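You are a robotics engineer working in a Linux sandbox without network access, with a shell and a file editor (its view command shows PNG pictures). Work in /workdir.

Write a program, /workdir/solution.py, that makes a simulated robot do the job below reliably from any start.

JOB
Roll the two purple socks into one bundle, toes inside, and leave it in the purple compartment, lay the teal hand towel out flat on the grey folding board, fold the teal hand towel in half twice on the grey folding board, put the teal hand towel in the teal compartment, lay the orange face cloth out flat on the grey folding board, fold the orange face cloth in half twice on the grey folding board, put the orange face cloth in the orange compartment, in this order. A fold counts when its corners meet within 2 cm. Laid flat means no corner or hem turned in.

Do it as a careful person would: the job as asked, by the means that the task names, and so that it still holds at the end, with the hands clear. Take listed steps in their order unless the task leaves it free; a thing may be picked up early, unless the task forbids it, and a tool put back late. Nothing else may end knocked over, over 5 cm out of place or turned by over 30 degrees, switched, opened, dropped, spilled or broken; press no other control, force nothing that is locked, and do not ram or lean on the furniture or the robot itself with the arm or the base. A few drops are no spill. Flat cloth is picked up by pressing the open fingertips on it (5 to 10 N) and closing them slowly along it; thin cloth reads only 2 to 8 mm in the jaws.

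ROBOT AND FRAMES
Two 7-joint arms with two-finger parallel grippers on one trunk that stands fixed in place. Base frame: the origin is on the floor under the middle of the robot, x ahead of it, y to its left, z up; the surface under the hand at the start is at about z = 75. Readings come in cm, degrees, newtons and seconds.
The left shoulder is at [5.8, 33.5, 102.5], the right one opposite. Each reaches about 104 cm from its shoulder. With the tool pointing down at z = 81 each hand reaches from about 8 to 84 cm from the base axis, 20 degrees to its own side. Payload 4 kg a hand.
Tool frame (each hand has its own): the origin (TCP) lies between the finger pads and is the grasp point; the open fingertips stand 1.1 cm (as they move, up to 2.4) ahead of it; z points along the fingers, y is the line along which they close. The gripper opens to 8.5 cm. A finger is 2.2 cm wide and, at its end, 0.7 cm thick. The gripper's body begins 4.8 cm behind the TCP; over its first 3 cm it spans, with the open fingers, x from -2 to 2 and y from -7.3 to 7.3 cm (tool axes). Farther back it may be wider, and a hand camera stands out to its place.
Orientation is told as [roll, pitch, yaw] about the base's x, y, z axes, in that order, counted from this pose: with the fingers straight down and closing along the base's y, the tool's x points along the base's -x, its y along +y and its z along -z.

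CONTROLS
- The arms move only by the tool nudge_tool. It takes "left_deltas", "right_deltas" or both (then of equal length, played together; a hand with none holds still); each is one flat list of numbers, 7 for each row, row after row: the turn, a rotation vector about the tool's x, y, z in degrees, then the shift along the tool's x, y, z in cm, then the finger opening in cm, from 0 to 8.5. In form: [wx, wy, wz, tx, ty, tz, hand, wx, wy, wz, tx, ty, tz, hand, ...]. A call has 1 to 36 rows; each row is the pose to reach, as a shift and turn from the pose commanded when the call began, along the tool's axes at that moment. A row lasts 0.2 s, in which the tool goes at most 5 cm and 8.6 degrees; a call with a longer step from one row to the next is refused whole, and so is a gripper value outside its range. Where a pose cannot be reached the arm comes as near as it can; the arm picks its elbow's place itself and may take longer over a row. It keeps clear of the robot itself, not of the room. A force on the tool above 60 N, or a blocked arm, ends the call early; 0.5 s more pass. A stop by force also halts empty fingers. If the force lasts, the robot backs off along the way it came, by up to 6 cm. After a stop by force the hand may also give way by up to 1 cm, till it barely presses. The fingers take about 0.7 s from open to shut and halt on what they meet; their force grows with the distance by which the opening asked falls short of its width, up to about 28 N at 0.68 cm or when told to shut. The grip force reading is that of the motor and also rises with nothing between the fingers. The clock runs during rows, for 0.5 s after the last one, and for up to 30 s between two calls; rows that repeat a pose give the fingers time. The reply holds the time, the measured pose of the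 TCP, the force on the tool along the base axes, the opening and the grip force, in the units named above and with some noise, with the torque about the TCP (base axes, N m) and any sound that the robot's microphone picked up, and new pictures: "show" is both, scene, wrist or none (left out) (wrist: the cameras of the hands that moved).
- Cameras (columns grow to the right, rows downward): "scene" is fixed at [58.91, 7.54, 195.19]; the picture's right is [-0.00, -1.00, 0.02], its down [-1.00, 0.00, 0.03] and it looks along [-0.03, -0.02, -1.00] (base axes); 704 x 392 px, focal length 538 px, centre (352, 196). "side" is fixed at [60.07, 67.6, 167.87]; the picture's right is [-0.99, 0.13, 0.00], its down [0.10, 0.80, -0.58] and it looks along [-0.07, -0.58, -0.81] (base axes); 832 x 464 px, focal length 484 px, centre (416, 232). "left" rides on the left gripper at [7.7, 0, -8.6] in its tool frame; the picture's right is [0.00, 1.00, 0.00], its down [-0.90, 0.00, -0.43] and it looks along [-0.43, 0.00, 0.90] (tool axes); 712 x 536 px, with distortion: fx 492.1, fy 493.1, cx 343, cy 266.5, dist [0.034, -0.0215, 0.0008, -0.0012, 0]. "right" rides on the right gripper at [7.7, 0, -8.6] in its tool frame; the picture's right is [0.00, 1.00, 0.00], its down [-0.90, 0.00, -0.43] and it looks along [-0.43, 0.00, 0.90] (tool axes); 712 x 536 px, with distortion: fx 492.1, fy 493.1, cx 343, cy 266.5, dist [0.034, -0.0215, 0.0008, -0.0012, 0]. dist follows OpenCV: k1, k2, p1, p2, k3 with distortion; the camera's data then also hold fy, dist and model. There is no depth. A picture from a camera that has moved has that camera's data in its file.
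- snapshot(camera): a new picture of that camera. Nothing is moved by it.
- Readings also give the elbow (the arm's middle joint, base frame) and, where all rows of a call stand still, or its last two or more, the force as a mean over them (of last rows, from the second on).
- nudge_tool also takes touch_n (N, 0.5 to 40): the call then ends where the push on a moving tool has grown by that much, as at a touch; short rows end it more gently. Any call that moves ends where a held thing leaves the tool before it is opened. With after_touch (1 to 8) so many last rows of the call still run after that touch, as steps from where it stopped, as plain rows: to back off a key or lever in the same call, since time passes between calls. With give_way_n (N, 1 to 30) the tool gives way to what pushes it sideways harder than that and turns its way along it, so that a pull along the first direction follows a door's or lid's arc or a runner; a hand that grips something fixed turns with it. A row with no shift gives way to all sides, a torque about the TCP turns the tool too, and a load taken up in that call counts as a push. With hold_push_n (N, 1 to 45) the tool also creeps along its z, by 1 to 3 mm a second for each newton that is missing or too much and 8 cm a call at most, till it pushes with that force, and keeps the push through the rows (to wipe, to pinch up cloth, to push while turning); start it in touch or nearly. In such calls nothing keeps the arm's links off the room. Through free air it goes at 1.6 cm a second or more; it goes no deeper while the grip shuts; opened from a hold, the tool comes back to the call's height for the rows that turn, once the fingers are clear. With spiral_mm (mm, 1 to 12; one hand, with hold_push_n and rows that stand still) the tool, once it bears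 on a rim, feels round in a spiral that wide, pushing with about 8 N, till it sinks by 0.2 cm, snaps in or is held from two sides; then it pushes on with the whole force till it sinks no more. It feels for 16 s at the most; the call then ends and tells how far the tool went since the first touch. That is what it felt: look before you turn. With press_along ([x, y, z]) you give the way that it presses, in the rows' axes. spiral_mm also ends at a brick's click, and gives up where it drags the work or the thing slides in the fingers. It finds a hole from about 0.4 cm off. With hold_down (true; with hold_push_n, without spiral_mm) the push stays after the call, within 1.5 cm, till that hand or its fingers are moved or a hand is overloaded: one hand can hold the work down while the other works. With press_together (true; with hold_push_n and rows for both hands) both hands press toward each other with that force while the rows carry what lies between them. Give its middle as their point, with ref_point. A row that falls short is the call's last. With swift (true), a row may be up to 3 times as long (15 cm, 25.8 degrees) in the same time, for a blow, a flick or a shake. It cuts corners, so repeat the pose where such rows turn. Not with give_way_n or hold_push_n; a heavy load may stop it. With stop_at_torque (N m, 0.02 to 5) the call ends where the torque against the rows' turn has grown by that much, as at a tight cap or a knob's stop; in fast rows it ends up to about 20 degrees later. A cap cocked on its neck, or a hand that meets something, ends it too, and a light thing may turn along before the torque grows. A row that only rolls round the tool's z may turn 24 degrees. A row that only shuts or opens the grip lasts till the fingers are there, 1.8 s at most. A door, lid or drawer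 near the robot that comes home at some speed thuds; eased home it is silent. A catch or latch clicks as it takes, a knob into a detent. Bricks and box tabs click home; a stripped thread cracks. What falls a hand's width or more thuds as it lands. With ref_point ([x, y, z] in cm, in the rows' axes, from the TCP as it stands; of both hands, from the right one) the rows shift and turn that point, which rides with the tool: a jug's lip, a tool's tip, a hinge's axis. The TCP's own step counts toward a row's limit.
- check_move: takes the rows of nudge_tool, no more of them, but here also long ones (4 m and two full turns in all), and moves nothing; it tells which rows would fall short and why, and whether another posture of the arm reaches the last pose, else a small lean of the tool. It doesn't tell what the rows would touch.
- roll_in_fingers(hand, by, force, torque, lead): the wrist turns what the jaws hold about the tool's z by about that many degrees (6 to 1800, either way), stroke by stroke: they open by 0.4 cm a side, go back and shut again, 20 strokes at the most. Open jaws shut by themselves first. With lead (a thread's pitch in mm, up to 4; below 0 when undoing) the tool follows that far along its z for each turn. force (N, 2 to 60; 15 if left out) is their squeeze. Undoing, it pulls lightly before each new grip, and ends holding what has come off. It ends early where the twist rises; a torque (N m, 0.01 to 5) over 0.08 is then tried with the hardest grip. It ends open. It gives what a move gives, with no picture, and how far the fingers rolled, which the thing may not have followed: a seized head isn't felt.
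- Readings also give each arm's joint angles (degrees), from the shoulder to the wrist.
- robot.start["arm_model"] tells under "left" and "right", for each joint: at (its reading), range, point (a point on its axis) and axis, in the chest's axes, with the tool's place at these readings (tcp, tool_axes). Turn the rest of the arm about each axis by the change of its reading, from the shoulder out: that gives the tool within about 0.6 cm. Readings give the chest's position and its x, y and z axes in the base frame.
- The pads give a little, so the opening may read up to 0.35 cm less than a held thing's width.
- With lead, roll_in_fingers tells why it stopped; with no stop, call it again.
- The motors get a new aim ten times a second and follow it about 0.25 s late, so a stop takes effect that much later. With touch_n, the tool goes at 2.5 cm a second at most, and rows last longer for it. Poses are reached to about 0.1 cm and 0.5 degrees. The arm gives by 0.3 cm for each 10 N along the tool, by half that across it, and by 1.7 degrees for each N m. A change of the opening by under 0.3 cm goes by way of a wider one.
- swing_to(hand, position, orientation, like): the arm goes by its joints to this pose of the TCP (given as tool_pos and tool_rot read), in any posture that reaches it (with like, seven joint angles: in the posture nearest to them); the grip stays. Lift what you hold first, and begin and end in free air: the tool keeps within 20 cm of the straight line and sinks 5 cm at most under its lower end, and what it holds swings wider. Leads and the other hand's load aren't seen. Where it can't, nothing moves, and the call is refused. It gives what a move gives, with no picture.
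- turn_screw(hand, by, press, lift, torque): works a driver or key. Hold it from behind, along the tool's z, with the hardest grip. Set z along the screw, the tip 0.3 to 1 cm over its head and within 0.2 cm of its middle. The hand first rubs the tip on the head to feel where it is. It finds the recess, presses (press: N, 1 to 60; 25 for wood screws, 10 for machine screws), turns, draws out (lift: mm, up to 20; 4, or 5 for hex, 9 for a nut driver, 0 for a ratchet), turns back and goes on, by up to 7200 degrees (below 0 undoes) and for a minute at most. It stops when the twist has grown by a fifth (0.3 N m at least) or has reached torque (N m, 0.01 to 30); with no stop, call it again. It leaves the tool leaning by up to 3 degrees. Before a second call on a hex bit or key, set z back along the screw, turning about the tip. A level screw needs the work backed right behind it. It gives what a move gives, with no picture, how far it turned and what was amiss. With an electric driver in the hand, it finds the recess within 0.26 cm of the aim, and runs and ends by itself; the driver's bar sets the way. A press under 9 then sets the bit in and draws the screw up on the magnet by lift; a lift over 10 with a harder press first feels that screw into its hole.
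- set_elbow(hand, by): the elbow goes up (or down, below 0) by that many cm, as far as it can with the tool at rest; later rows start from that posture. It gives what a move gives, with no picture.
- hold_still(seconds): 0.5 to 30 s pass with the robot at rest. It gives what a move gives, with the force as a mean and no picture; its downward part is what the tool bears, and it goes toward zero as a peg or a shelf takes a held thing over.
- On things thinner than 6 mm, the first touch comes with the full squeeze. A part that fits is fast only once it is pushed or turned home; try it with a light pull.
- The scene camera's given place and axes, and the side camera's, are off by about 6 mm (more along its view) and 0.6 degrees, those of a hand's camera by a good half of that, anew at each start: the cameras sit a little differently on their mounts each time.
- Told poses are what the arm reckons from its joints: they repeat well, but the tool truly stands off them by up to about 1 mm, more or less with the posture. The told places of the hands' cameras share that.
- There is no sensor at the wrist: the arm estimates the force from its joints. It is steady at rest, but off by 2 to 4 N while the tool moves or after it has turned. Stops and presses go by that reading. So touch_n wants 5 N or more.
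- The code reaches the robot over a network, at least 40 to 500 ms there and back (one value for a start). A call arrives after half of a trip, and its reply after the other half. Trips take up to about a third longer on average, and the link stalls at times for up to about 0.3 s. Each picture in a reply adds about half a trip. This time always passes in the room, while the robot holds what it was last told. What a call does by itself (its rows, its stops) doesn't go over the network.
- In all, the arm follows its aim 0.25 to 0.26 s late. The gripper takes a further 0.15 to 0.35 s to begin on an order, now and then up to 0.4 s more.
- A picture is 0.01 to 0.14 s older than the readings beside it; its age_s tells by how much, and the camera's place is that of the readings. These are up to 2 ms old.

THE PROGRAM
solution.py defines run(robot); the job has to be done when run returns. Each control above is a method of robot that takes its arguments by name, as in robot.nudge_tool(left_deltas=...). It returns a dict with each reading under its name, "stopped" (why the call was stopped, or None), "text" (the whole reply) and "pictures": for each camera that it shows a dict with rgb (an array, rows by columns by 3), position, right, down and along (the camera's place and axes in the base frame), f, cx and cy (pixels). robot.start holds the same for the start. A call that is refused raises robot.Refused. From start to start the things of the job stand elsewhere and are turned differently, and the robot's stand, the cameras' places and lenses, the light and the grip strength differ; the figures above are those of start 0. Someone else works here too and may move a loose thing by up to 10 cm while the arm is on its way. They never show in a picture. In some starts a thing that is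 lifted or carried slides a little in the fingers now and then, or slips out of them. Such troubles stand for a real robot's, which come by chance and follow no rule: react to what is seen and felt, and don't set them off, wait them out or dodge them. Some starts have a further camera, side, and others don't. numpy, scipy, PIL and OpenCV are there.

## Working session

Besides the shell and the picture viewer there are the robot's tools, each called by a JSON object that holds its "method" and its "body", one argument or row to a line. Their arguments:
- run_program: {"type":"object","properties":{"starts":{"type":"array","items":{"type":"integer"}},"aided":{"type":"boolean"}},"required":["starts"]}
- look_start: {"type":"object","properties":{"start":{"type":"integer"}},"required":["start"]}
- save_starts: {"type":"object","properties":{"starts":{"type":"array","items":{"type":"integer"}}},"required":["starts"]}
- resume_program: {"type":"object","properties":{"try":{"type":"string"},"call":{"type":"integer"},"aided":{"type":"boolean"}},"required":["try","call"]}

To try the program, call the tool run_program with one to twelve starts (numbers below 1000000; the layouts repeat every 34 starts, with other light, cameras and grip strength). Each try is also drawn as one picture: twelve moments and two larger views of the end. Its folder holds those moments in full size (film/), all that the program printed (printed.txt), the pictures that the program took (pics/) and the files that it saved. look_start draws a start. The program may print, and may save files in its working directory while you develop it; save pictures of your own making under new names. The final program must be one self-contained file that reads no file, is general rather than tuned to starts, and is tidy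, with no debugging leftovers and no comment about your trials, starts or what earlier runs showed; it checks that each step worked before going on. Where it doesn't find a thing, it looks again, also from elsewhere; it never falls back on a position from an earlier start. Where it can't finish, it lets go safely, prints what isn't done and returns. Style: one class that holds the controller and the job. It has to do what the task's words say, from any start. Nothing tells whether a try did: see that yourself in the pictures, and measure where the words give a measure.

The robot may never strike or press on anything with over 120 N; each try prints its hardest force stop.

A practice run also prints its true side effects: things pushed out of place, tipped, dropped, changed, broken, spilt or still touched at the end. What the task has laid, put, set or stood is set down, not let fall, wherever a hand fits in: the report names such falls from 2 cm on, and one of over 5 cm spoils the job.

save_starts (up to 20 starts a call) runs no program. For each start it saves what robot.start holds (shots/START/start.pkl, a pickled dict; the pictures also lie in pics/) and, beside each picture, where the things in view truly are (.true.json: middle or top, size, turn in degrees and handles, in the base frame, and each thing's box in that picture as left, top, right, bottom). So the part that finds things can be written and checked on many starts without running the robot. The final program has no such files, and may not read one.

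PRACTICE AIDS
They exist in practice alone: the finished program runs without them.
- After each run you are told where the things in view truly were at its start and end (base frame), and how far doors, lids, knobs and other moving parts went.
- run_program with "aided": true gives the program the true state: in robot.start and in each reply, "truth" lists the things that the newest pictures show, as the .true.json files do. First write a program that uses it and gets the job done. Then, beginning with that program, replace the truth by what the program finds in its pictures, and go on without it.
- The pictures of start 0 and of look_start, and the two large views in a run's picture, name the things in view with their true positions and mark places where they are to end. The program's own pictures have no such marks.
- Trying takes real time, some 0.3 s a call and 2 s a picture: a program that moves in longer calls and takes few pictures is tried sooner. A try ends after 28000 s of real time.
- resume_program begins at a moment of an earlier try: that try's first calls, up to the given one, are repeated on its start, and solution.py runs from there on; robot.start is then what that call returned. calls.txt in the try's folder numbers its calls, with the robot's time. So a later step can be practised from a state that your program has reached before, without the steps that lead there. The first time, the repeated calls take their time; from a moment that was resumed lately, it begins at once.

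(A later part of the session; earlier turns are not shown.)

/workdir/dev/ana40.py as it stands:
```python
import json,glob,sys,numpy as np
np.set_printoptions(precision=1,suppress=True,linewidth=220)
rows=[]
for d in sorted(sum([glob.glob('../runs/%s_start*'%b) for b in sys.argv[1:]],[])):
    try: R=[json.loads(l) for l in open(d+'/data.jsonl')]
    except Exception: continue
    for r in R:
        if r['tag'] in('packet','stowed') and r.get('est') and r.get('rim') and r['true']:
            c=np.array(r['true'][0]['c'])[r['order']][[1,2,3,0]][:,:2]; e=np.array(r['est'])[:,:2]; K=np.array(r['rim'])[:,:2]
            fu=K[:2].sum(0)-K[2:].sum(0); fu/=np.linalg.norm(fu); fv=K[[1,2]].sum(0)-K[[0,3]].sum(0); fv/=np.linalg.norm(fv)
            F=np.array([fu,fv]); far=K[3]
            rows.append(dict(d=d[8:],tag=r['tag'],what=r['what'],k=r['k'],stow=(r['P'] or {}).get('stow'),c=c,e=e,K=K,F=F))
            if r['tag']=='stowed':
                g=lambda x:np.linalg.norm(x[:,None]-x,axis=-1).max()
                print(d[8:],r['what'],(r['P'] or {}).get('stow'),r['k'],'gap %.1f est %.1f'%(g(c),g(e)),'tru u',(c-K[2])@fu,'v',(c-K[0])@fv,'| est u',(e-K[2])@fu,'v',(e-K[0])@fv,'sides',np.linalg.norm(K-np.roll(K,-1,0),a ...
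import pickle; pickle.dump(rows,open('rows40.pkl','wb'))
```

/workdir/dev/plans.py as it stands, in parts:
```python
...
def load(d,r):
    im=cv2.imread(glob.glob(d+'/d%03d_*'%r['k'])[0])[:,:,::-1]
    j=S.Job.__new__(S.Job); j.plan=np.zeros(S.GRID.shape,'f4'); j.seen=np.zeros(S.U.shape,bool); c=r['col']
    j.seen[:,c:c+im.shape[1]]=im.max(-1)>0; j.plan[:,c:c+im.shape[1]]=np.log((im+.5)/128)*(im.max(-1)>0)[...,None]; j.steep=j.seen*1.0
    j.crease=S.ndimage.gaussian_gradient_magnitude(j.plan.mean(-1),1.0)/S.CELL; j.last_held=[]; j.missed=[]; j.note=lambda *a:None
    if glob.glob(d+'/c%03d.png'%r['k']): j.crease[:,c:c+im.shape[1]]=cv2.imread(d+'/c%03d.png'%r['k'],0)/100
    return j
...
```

```bash
cd /workdir/dev; python3 ana40.py 030 031 032 033 034 035 036 037 038 039 040 | wc -l; cat > ana41.py <<'E'
import pickle,numpy as np,itertools
np.set_printoptions(precision=2,suppress=True,linewidth=220)
R=pickle.load(open('rows40.pkl','rb'))
from collections import Counter; print(Counter((r['d'][:3],r['tag'],r['what']) for r in R))
for what,tag in itertools.product(('teal','orange'),('packet','stowed')):
    S=[r for r in R if r['what']==what and r['tag']==tag]
    if len(S)<5: continue
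    X=[];Y=[]
    for r in S:
        e,c,K,(fu,fv)=r['e'],r['c'],r['K'],r['F']
        X.append([(e[3]-K[0])@fv,(e[3]-K[3])@fv,(e[3]-K[2])@fu,(e[3]-K[3])@fu,*((e[:3]-e[3])@fu),*((e[:3]-e[3])@fv)])
        Y.append([*((c[:3]-c[3])@fu),*((c[:3]-c[3])@fv)])
    X=np.array(X);Y=np.array(Y); print(what,tag,len(X),'meanX',X[:,:4].mean(0))
    for j,n in enumerate(['u1','u2','u3','v1','v2','v3']):
        y=Y[:,j]; base=y-X[:,4+j]; s=' %s sd %.2f est-err %+.2f/%.2f'%(n,y.std(),base.mean(),base.std())
        for cols in ([4+j,0 if j>2 else 2],[4+j,1 if j>2 else 3]):
            A=np.c_[X[:,cols]-X[:,cols].mean(0),np.ones(len(X))]; w=np.linalg.lstsq(A,y,rcond=None)[0]; s+=' | %s %.2f'%(w,(y-A@w).std())
        print(s)
E
python3 ana41.py
```

```text
38
Counter({('040', 'packet', 'teal'): 66, ('040', 'stowed', 'teal'): 30, ('040', 'packet', 'orange'): 22, ('040', 'stowed', 'orange'): 8})
teal packet 66 meanX [18.43 18.12 11.65 11.94]
 u1 sd 0.70 est-err +0.01/0.31 | [ 0.87 -0.09  0.29] 0.30 | [ 0.87 -0.08  0.29] 0.30
 u2 sd 0.69 est-err +0.47/0.40 | [ 0.74 -0.09  0.14] 0.36 | [ 0.72 -0.12  0.14] 0.36
 u3 sd 0.74 est-err +0.01/0.68 | [ 0.49 -0.58  0.13] 0.52 | [ 0.48 -0.49  0.13] 0.54
 v1 sd 0.56 est-err +0.31/0.27 | [0.91 0.04 0.39] 0.26 | [ 0.72 -0.22  0.39] 0.24
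 v2 sd 0.49 est-err +0.12/0.43 | [ 0.51 -0.14  0.78] 0.32 | [ 0.38 -0.37  0.78] 0.25
 v3 sd 0.61 est-err +0.12/0.43 | [0.99 0.06 1.25] 0.42 | [ 0.89 -0.08  1.25] 0.42
teal stowed 30 meanX [19.19 18.64 12.28 11.81]
 u1 sd 1.08 est-err -0.11/0.89 | [ 1.11  0.04 -0.31] 0.89 | [ 0.86 -0.4  -0.31] 0.85
 u2 sd 0.72 est-err +0.49/0.70 | [ 0.6   0.21 -0.48] 0.58 | [ 0.46 -0.28 -0.48] 0.55
 u3 sd 0.75 est-err -0.03/0.77 | [ 0.11 -0.99 -0.35] 0.52 | [ 0.44 -0.07 -0.35] 0.69
 v1 sd 0.84 est-err -0.01/0.72 | [ 0.64 -0.59 -0.32] 0.62 | [ 0.73 -0.84 -0.32] 0.55
 v2 sd 0.55 est-err +0.19/0.52 | [ 0.61 -0.27  0.66] 0.45 | [ 0.57 -0.47  0.66] 0.40
 v3 sd 0.53 est-err +0.72/0.61 | [ 0.22 -0.24  1.19] 0.50 | [ 0.32 -0.62  1.19] 0.39
orange packet 22 meanX [11.1  10.54 11.57 11.31]
 u1 sd 0.85 est-err -0.04/0.25 | [ 0.78 -0.16  0.25] 0.22 | [0.91 0.   0.25] 0.24
 u2 sd 0.67 est-err -0.09/0.75 | [ 0.19 -0.57  0.45] 0.36 | [-0.37 -0.89  0.45] 0.43
 u3 sd 0.77 est-err +0.62/1.14 | [-0.85 -0.47  0.65] 0.59 | [-0.5  -0.67  0.65] 0.47
 v1 sd 0.53 est-err +0.30/0.40 | [ 0.71 -0.21  0.41] 0.38 | [ 0.63 -0.54  0.41] 0.27
 v2 sd 0.51 est-err -0.06/0.31 | [1.   0.13 0.87] 0.31 | [1.37 0.55 0.87] 0.23
 v3 sd 0.15 est-err +0.06/0.24 | [ 0.16 -0.05  1.35] 0.14 | [ 0.14 -0.16  1.35] 0.12
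orange stowed 8 meanX [10.8  10.01 12.34 11.81]
 u1 sd 0.72 est-err -0.07/0.71 | [ 0.66 -0.46 -0.34] 0.69 | [ 0.36 -1.46 -0.34] 0.48
 u2 sd 0.44 est-err -0.32/0.41 | [ 0.65  0.48 -0.52] 0.36 | [ 0.6  -0.59 -0.52] 0.31
 u3 sd 0.29 est-err -0.16/0.54 | [-0.13 -0.28 -0.31] 0.27 | [-0.27 -0.33 -0.31] 0.26
 v1 sd 0.50 est-err +0.36/0.47 | [ 0.46 -0.15  0.56] 0.46 | [ 0.32 -0.5   0.56] 0.40
 v2 sd 0.50 est-err +0.41/0.62 | [ 0.05 -0.31  1.66] 0.43 | [0.27 0.15 1.66] 0.49
 v3 sd 0.16 est-err +0.15/0.61 | [-0.04 -0.07  1.51] 0.15 | [-0.02 -0.02  1.51] 0.16
```

```bash
cd /workdir/dev; cat > ana42.py <<'E'
import pickle,numpy as np,itertools
np.set_printoptions(precision=1,suppress=True,linewidth=220)
R=pickle.load(open('rows40.pkl','rb'))
g=lambda x:np.linalg.norm(x[:,None]-x,axis=-1).max()
for what,tag in (('teal','stowed'),('orange','stowed'),('teal','packet'),('orange','packet')):
    out=[]
    for r in R:
        if r['what']!=what or r['tag']!=tag: continue
        e,c,K,(fu,fv)=r['e'],r['c'],r['K'],r['F']
        a,b,cu,du=(e[3]-K[0])@fv,(e[3]-K[3])@fv,(e[3]-K[2])@fu,(e[3]-K[3])@fu
        out.append((g(c),g(e),a,b,cu,du,r['stow'],r['d'][-3:],r['k'],(c[:3]-c[3])@fu,(c[:3]-c[3])@fv,(e[:3]-e[3])@fu,(e[:3]-e[3])@fv))
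    print(what,tag, np.round(np.corrcoef(np.array([o[:6] for o in out]).T)[0],2).tolist())
    if tag=='stowed':
        for o in sorted(out,key=lambda o:o[0]): print('  %.1f est %.1f  len %.1f %.1f  wid %.1f %.1f'%o[:6],*o[6:])
    else: print(' '.join('%.1f/%.1f'%o[:2] for o in sorted(out,key=lambda o:o[1])))
E
python3 ana42.py
```

```text
teal stowed [1.0, 0.26, 0.36, 0.19, 0.28, 0.19]
  0.8 est 1.3  len 19.4 18.4  wid 12.1 11.5 middle 130 61 [ 0.1 -0.1  0.1] [0.3 0.8 0.8] [ 0.1 -0.9 -0.7] [-0.2  0.7  0.9]
  1.2 est 1.1  len 18.5 18.9  wid 12.0 12.9 corner 130 29 [-1.  -1.1 -0.2] [-0.5  0.2  0.4] [ 0.  -0.9 -0.7] [-0.4  0.3  0.3]
  1.3 est 1.8  len 19.5 18.0  wid 12.8 11.0 corner 133 58 [ 0.4 -0.1 -0.7] [-0.   1.1  0.7] [ 0.3 -1.   0.8] [-0.4  0.3  0.3]
  1.3 est 1.5  len 19.7 19.1  wid 12.5 11.7 corner 127 53 [-0.7 -0.8 -1.2] [-0.3  0.1  0.5] [ 0.  -1.3 -0.2] [-0.4  0.4  0.4]
  1.3 est 1.8  len 18.0 18.4  wid 11.4 11.3 corner 122 64 [-0.2 -0.3 -0.1] [0.1 0.6 1.3] [-0.1 -0.8  0.9] [-0.3  0.3  0.3]
  1.4 est 1.6  len 19.4 18.8  wid 12.6 11.8 middle 127 88 [-0.2 -0.4 -0.8] [0.2 0.9 1.1] [ 0.1 -1.1 -0.3] [-0.8  0.3  0.3]
  1.4 est 1.7  len 18.1 18.0  wid 11.2 10.6 corner 122 65 [0.5 0.4 0.3] [-0.1  0.4  1.3] [ 0.6 -0.4  1.3] [-0.4  0.3  0.3]
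  1.4 est 1.2  len 19.2 18.7  wid 12.2 10.9 middle 125 62 [0.6 0.1 0.2] [0.6 1.4 1.3] [ 0.2 -0.8  0.5] [-0.4  0.3  0.3]
  1.4 est 1.1  len 18.3 18.2  wid 12.5 12.5 middle 128 28 [-0.4 -0.4 -0.6] [0.4 1.2 1.3] [-0.9 -1.  -0.1] [0.3 0.4 0.4]
  1.4 est 1.4  len 18.7 18.5  wid 12.7 12.3 middle 127 26 [-0.8 -0.6 -0.2] [0.4 1.1 1.4] [-0.  -1.3 -0.7] [0.1 0.3 0.3]
  1.6 est 1.6  len 18.9 18.5  wid 12.5 11.7 middle 124 94 [ 1.  -0.1 -0.1] [-0.4  0.7  0.8] [-0.2 -1.6 -0.2] [-0.3  0.5  0.5]
  1.7 est 1.2  len 19.4 18.4  wid 12.7 10.9 middle 136 91 [ 0.6 -0.4 -0.2] [0.1 1.5 0.8] [-0.  -1.  -0.6] [-0.3  0.4  0.4]
  1.7 est 2.7  len 19.2 19.0  wid 11.5 11.7 middle 124 57 [-0.5  0.2  1.1] [0.6 1.4 1.3] [-1.   1.4 -0.7] [0.1 1.3 1.1]
  1.7 est 1.1  len 19.8 18.4  wid 12.4 10.9 middle 128 86 [ 0.  -0.5 -0.4] [-0.2  0.5  1.5] [-0.6 -1.1 -0.3] [-0.4  0.1  0.1]
  1.8 est 1.4  len 18.4 18.9  wid 12.6 13.3 corner 130 28 [-1.7 -1.8 -0.7] [-0.4  0.3  0.6] [-0.7 -1.3 -1. ] [-0.2  0.4  0.4]
  1.9 est 2.3  len 19.1 19.4  wid 11.5 11.9 corner 136 58 [-0.  -1.3 -0.8] [-0.9  0.4  0.6] [ 0.1 -2.2 -0.9] [0.2 0.4 0.4]
  2.0 est 2.5  len 19.0 18.7  wid 11.2 11.1 middle 124 58 [-0.1  0.7  1.4] [0.9 1.7 1.4] [-0.6  1.6 -0.5] [0.3 1.4 1.2]
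  2.0 est 1.5  len 19.5 18.8  wid 12.2 12.1 middle 133 31 [ 0.3 -0.4  0.3] [-0.5  0.7  1.5] [-0.5 -0.8  0.1] [0.1 1.1 1.5]
  2.1 est 1.4  len 18.9 18.8  wid 12.7 14.2 corner 128 113 [-1.8 -0.6 -0.9] [-0.4  0.2  1.5] [-0.9 -1.3 -0.7] [-0.3  0.5  0.5]
  2.3 est 1.5  len 20.1 19.4  wid 11.7 11.1 corner 128 52 [-1.4 -1.3 -0. ] [-0.8  0.2  0.9] [-0.2 -1.1  0.4] [0.1 0.1 0.1]
  2.3 est 2.0  len 19.6 17.8  wid 12.1 11.4 middle 136 27 [1.8 0.9 0.9] [-0.1  1.4  2. ] [ 1.2 -0.  -0. ] [0.5 2.  0.9]
  2.5 est 1.9  len 20.1 19.3  wid 12.2 12.2 middle 133 30 [ 0.4 -0.4  0.3] [-1.1  0.4  1.4] [-0.3 -0.6  0.2] [-0.5  0.8  1.3]
  2.6 est 1.9  len 18.7 18.1  wid 12.6 12.0 middle 122 93 [ 0.4 -0.1 -0.9] [-0.4  0.4  1.8] [ 0.  -1.2 -0.7] [-1.2  0.2  0.2]
  2.6 est 1.6  len 19.8 18.9  wid 12.2 11.7 corner 130 88 [-2.4 -1.  -0.5] [-0.8  0.7  1. ] [-0.8 -1.5 -0.6] [-0.6  0.5  0.5]
  2.7 est 2.2  len 19.6 18.7  wid 13.4 11.8 middle 122 92 [-1.1 -1.3 -2.1] [-0.3  0.4  1.8] [-1.3 -2.2 -1.3] [-1.   0.3  0.3]
  2.7 est 2.0  len 19.2 17.8  wid 12.9 10.7 middle 122 95 [ 0.7  0.2 -1.2] [0.1 0.6 2.1] [ 0.9 -1.  -0.6] [-0.8 -0.3 -0. ]
  2.9 est 2.0  len 17.4 17.0  wid 12.9 11.8 middle 122 94 [-0.8 -0.9 -1.7] [1.1 1.3 2.5] [-1.1 -2.  -1.2] [0.4 0.4 0.4]
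  3.1 est 1.6  len 19.9 19.2  wid 12.6 12.4 middle 122 28 [ 1.5  0.9 -0. ] [-2.5 -0.9  0.2] [ 0.1 -1.1 -0.4] [-1.   0.1  0.2]
  3.4 est 1.7  len 20.4 19.6  wid 12.4 12.3 corner 124 29 [-1.8 -1.5 -1. ] [-2.4 -0.1  0.9] [-0.2 -1.4 -0.1] [-1.   0.3  0.3]
  3.5 est 1.3  len 19.8 19.5  wid 12.4 12.4 corner 125 31 [-2.8 -2.  -0.8] [-2.   0.2  0.8] [-0.2 -1.2 -1. ] [-0.6  0.2  0.2]
orange stowed [1.0, 0.11, -0.45, 0.15, -0.53, -0.13]
  1.3 est 1.5  len 10.3 9.3  wid 12.2 11.5 corner 126 86 [-0.5 -0.1 -0.2] [0.7 1.1 1.3] [-0.7  0.3 -0.3] [0.4 1.4 1.4]
  1.5 est 1.4  len 11.1 10.4  wid 12.6 12.1 corner 126 26 [-0.8 -0.7 -0.1] [0.5 1.3 1.3] [-0.4 -0.4  0.2] [0.4 1.2 1.4]
  1.7 est 1.6  len 11.7 10.4  wid 12.2 12.0 corner 131 84 [-0.8 -0.8 -0.5] [0.4 1.  1.6] [-0.  -0.4 -0. ] [-0.1  0.7  1.5]
  1.8 est 1.7  len 11.4 10.4  wid 12.4 12.1 corner 131 29 [-1.3  0.1  0.1] [0.5 1.5 1.6] [ 0.   0.2 -0.6] [0.  1.2 1.6]
  1.9 est 1.9  len 10.0 9.0  wid 12.7 12.2 corner 132 48 [-0.2 -1.  -1. ] [1.  1.7 1.7] [-0.3 -0.4  0. ] [0.2 1.8 1.2]
  2.0 est 1.7  len 11.9 10.4  wid 12.4 11.1 middle 131 56 [ 1.1  0.1 -0.2] [0.1 1.9 1.3] [ 0.3 -0.4  0.4] [-0.1  1.5  0.7]
  2.6 est 2.6  len 9.9 9.8  wid 12.1 11.8 middle 132 75 [-0.6 -0.7 -0.2] [1.4 2.6 1.5] [-0.5  0.3 -0.8] [0.5 1.7 2.5]
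  2.8 est 1.0  len 10.0 10.3  wid 12.1 11.7 middle 126 57 [ 0.4 -1.1 -0.3] [-0.3  2.2  1.7] [-0.5 -0.8  0.1] [0.3 0.4 0.4]
teal packet [1.0, 0.9, -0.05, -0.23, 0.03, 0.19]
1.0/0.9 1.0/0.9 1.1/1.0 1.1/1.0 1.1/1.0 0.7/1.0 1.1/1.0 0.7/1.1 1.2/1.1 1.2/1.1 1.2/1.1 1.4/1.1 1.4/1.1 0.9/1.1 0.9/1.1 1.2/1.2 1.0/1.2 1.1/1.3 1.2/1.3 1.0/1.3 1.0/1.3 1.5/1.3 0.7/1.3 1.5/1.3 1.0/1.3 1.5/1.4 1.2/1.4 1.0/1.4 1.2/1.5 1.2/1.5 1.5/1.6 1.4/1.6 2.0/1.7 1.7/1.7 1.4/1.7 1.4/1.7 1.8/1.8 2.0/1.8 1.3/1.8 1.7/1.8 1.6/1.8 1.9/1.8 1.6/1.8 1.6/1.9 1.8/1.9 1.7/1.9 1.9/1.9 1.9/1.9 2.4/1.9 1.9/2.0 1.9/2.0 2.4/2.0 2.2/2.0 2.2/2.0 1.9/2.1 1.5/2.2 2.5/2.3 2.1/2.3 2.9/2.3 2.5/2.3 2.4/2.3 2.6/2.4 2.7/2.6 2.7/2.6 2.3/2.8 3.5/3.6
orange packet [1.0, 0.94, 0.09, 0.36, 0.2, -0.31]
1.7/1.3 1.4/1.4 1.4/1.4 1.5/1.4 1.7/1.4 1.5/1.5 1.5/1.5 1.6/1.5 1.5/1.5 1.6/1.5 1.7/1.6 1.5/1.6 1.7/1.6 1.5/1.6 1.4/1.7 1.4/1.7 1.9/1.9 1.5/1.9 1.6/2.1 2.6/2.9 3.2/3.0 3.9/3.6
```

```bash
cd /workdir/runs/040_start122; ls | grep -v '^[cd][0-9]' ; head -c 1500 calls.txt; echo; grep -i -m5 stop calls.txt | cut -c1-300; ls pics | head -8; ls pics | wc -l; cat /workdir/dev/t_cal.py; cat /workdir/dev/t_fake4.py | head -70
```

```text
calls.txt
data.jsonl
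film
film.png
log.txt
pics
printed.txt
solution.py
1 4.2 s nudge_tool
2 5.4 s nudge_tool
3 8.2 s nudge_tool
4 9.6 s nudge_tool
5 11.6 s nudge_tool
6 14.5 s nudge_tool
7 16.5 s nudge_tool
8 20.6 s swing_to
9 22.4 s nudge_tool
10 27.6 s swing_to
11 29.6 s nudge_tool
12 33.3 s nudge_tool
13 33.5 s snapshot
14 36.2 s nudge_tool
15 38.1 s nudge_tool
16 41.2 s nudge_tool
17 42.5 s nudge_tool
18 52.3 s nudge_tool
19 58.6 s nudge_tool
20 61.5 s nudge_tool
21 63.9 s nudge_tool
22 65.8 s nudge_tool
23 68.5 s nudge_tool
24 69.8 s nudge_tool
25 79.6 s nudge_tool
26 81.2 s nudge_tool
27 89.0 s nudge_tool
28 90.2 s nudge_tool
29 93.5 s nudge_tool
30 95.5 s nudge_tool
31 98.0 s nudge_tool
32 99.7 s nudge_tool
33 105.1 s nudge_tool
34 106.5 s nudge_tool
35 108.9 s nudge_tool
36 110.6 s nudge_tool
37 114.6 s nudge_tool
38 116.8 s nudge_tool
39 118.8 s nudge_tool
40 121.6 s nudge_tool
41 123.4 s nudge_tool
42 129.2 s nudge_tool
43 130.6 s nudge_tool
44 133.1 s nudge_tool
45 135.1 s nudge_tool
46 139.0 s nudge_tool
47 141.0 s nudge_tool
48 143.1 s nudge_tool
49 145.5 s nudge_tool
50 147.6 s nudge_tool
51 152.7 s nudge_tool
52 155.6 s nudge_tool
53 157.0 s nudge_tool
54 159.2 s nudge_tool
55 160.9 s nudge_tool
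56 162.6 s nudge_tool
57 165.0 s nudge_tool
58 168.5 s nudge_tool
59 170.2 s nudge_tool
60 172.4 s nudge_tool
61 174.8 s nudge_tool
62 176.4 s nudge_tool
63 182.4 s nudge_tool
64 186.2 s nudge_tool
65 187.9 s nudge_tool
66 190.2 s nudge_tool
67 191.0 s nudge_tool
68 193.9 s nudge_tool
69 196.1 s nudge_tool
70 203.7 s swing_to
71 205.2 s nu
000_left.json
000_left.png
000_right.json
000_right.png
000_scene.json
000_scene.png
000_side.json
000_side.png
548
import sys,json,os; sys.path.insert(0,'/workdir'); os.makedirs('/tmp/t',exist_ok=True); os.chdir('/tmp/t')
import numpy as np, cv2, solution as S
d=sys.argv[1]
def pic(n):
    j=json.load(open(f'{d}/pics/{n}.json')); j['rgb']=cv2.imread(f'{d}/pics/{n}.png')[:,:,::-1]; return j
class R: start=dict(pictures={k:pic('000_'+k) for k in('scene','side') if os.path.exists(f'{d}/pics/000_{k}.png')})
s=S.Job(R); print(s.spot_board(),s.origin,S.heading(s.axes[:,0]),s.spot_score); s.origin[2]=76.2
for n in sys.argv[2:]:
    s.state['pictures']={h:pic(n+'_'+h) for h in S.HANDS}
    for h in S.HANDS:
        if n==sys.argv[2]: s.balance(h); print(h,s.white.get(h))
        print(n,h,[(e[3],len(e[4])) for e in s.mat_edges(h)])
    if n==sys.argv[2]: s.chart(S.HANDS,0); cv2.imwrite('/workdir/pics/m.jpg',(np.clip(np.exp(s.plan)*128,1,255)*s.seen[...,None]).astype('u1')[:,300:980,::-1])
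import sys,os; sys.path.insert(0,'/workdir/dev'); sys.path.insert(0,'/workdir')
os.makedirs('/tmp/t',exist_ok=True); os.chdir('/tmp/t')
from fake import *; import solution as S
r=Fake(int(sys.argv[1])); r.polys=[]
s=S.Full(r); s.rng=np.random.default_rng(int(sys.argv[2])); s.survey(); s.find_sorter()
def after(name,c,p,before=False):
    f=getattr(s,name)
    def g(*a,**k):
        x=f(*a,**k); cur[0]=c; r.polys=p() if callable(p) else p; return x
    setattr(s,name,g)
col=sys.argv[3]; s.what=col
K=np.zeros((4,3)); cur=[K]
s.true=lambda:[dict(c=cur[0].tolist(),open=1,top=1)]
if col=='purple':
    r.polys=[(PURPLE,SOCK),(PURPLE,SOCK+(13,-5))]
    seq=iter([[(PURPLE,SOCK),(PURPLE,rect(8,0,9,16))],[(PURPLE,SOCK)]])
    after('carry_sock',K,lambda:next(seq)); print(s.stack_socks())
    r.polys=[(PURPLE,rect(-5,5,10,11))]; after('let_go',K,[(PURPLE,rect(-9.6,-48,10,10))]); s.stow_socks(S.vec(-5,5,0),80)
else:
    L=S.CLOTH_SIZE[col][0]; C={'teal':TEAL,'orange':ORANGE}[col]; B={'teal':(7.6,-42),'orange':(-9.6,-33.1)}[col]
    K=np.array([(-14,L/2,0),(-14,-L/2,0),(10.5,-L/2,0),(10.5,L/2,0)]); cur=[K]
    r.polys=[(C,rect(*B,12.5,L/2))]
    after('trail',K,[(C,rect(-1.75,0,24.5,L))])
    after('fold_first',K[[0,1,1,0]]+[[0,0,0],[0,0,0],[1,0,0],[1,0,0]],[(C,rect(-8,0,12.5,L))])
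    Q=K[[1,1,1,1]]+[[0,1.5,0],[0,0,0],[1,0,0],[0,0,0]]
    after('fold_second',Q,[(C,rect(-8,-L/4,12.5,L/2))])
    after('grip_packet',Q,lambda:[(C,rect(*B,12.5,L/2))])
    of=s.fit
    def fit(h,t,a,o=0.):
        p=of(h,t,a,o); d=S.angle_between(a,p[1])
        if s.stage=='stow' and d>1: print('lean %d'%d,np.round(t),end='; ')
        return p
    s.fit=fit
    S.draw=lambda s:dict(stow=sys.argv[4])
    s.cycle(col)
print(s.state['clock'])
```

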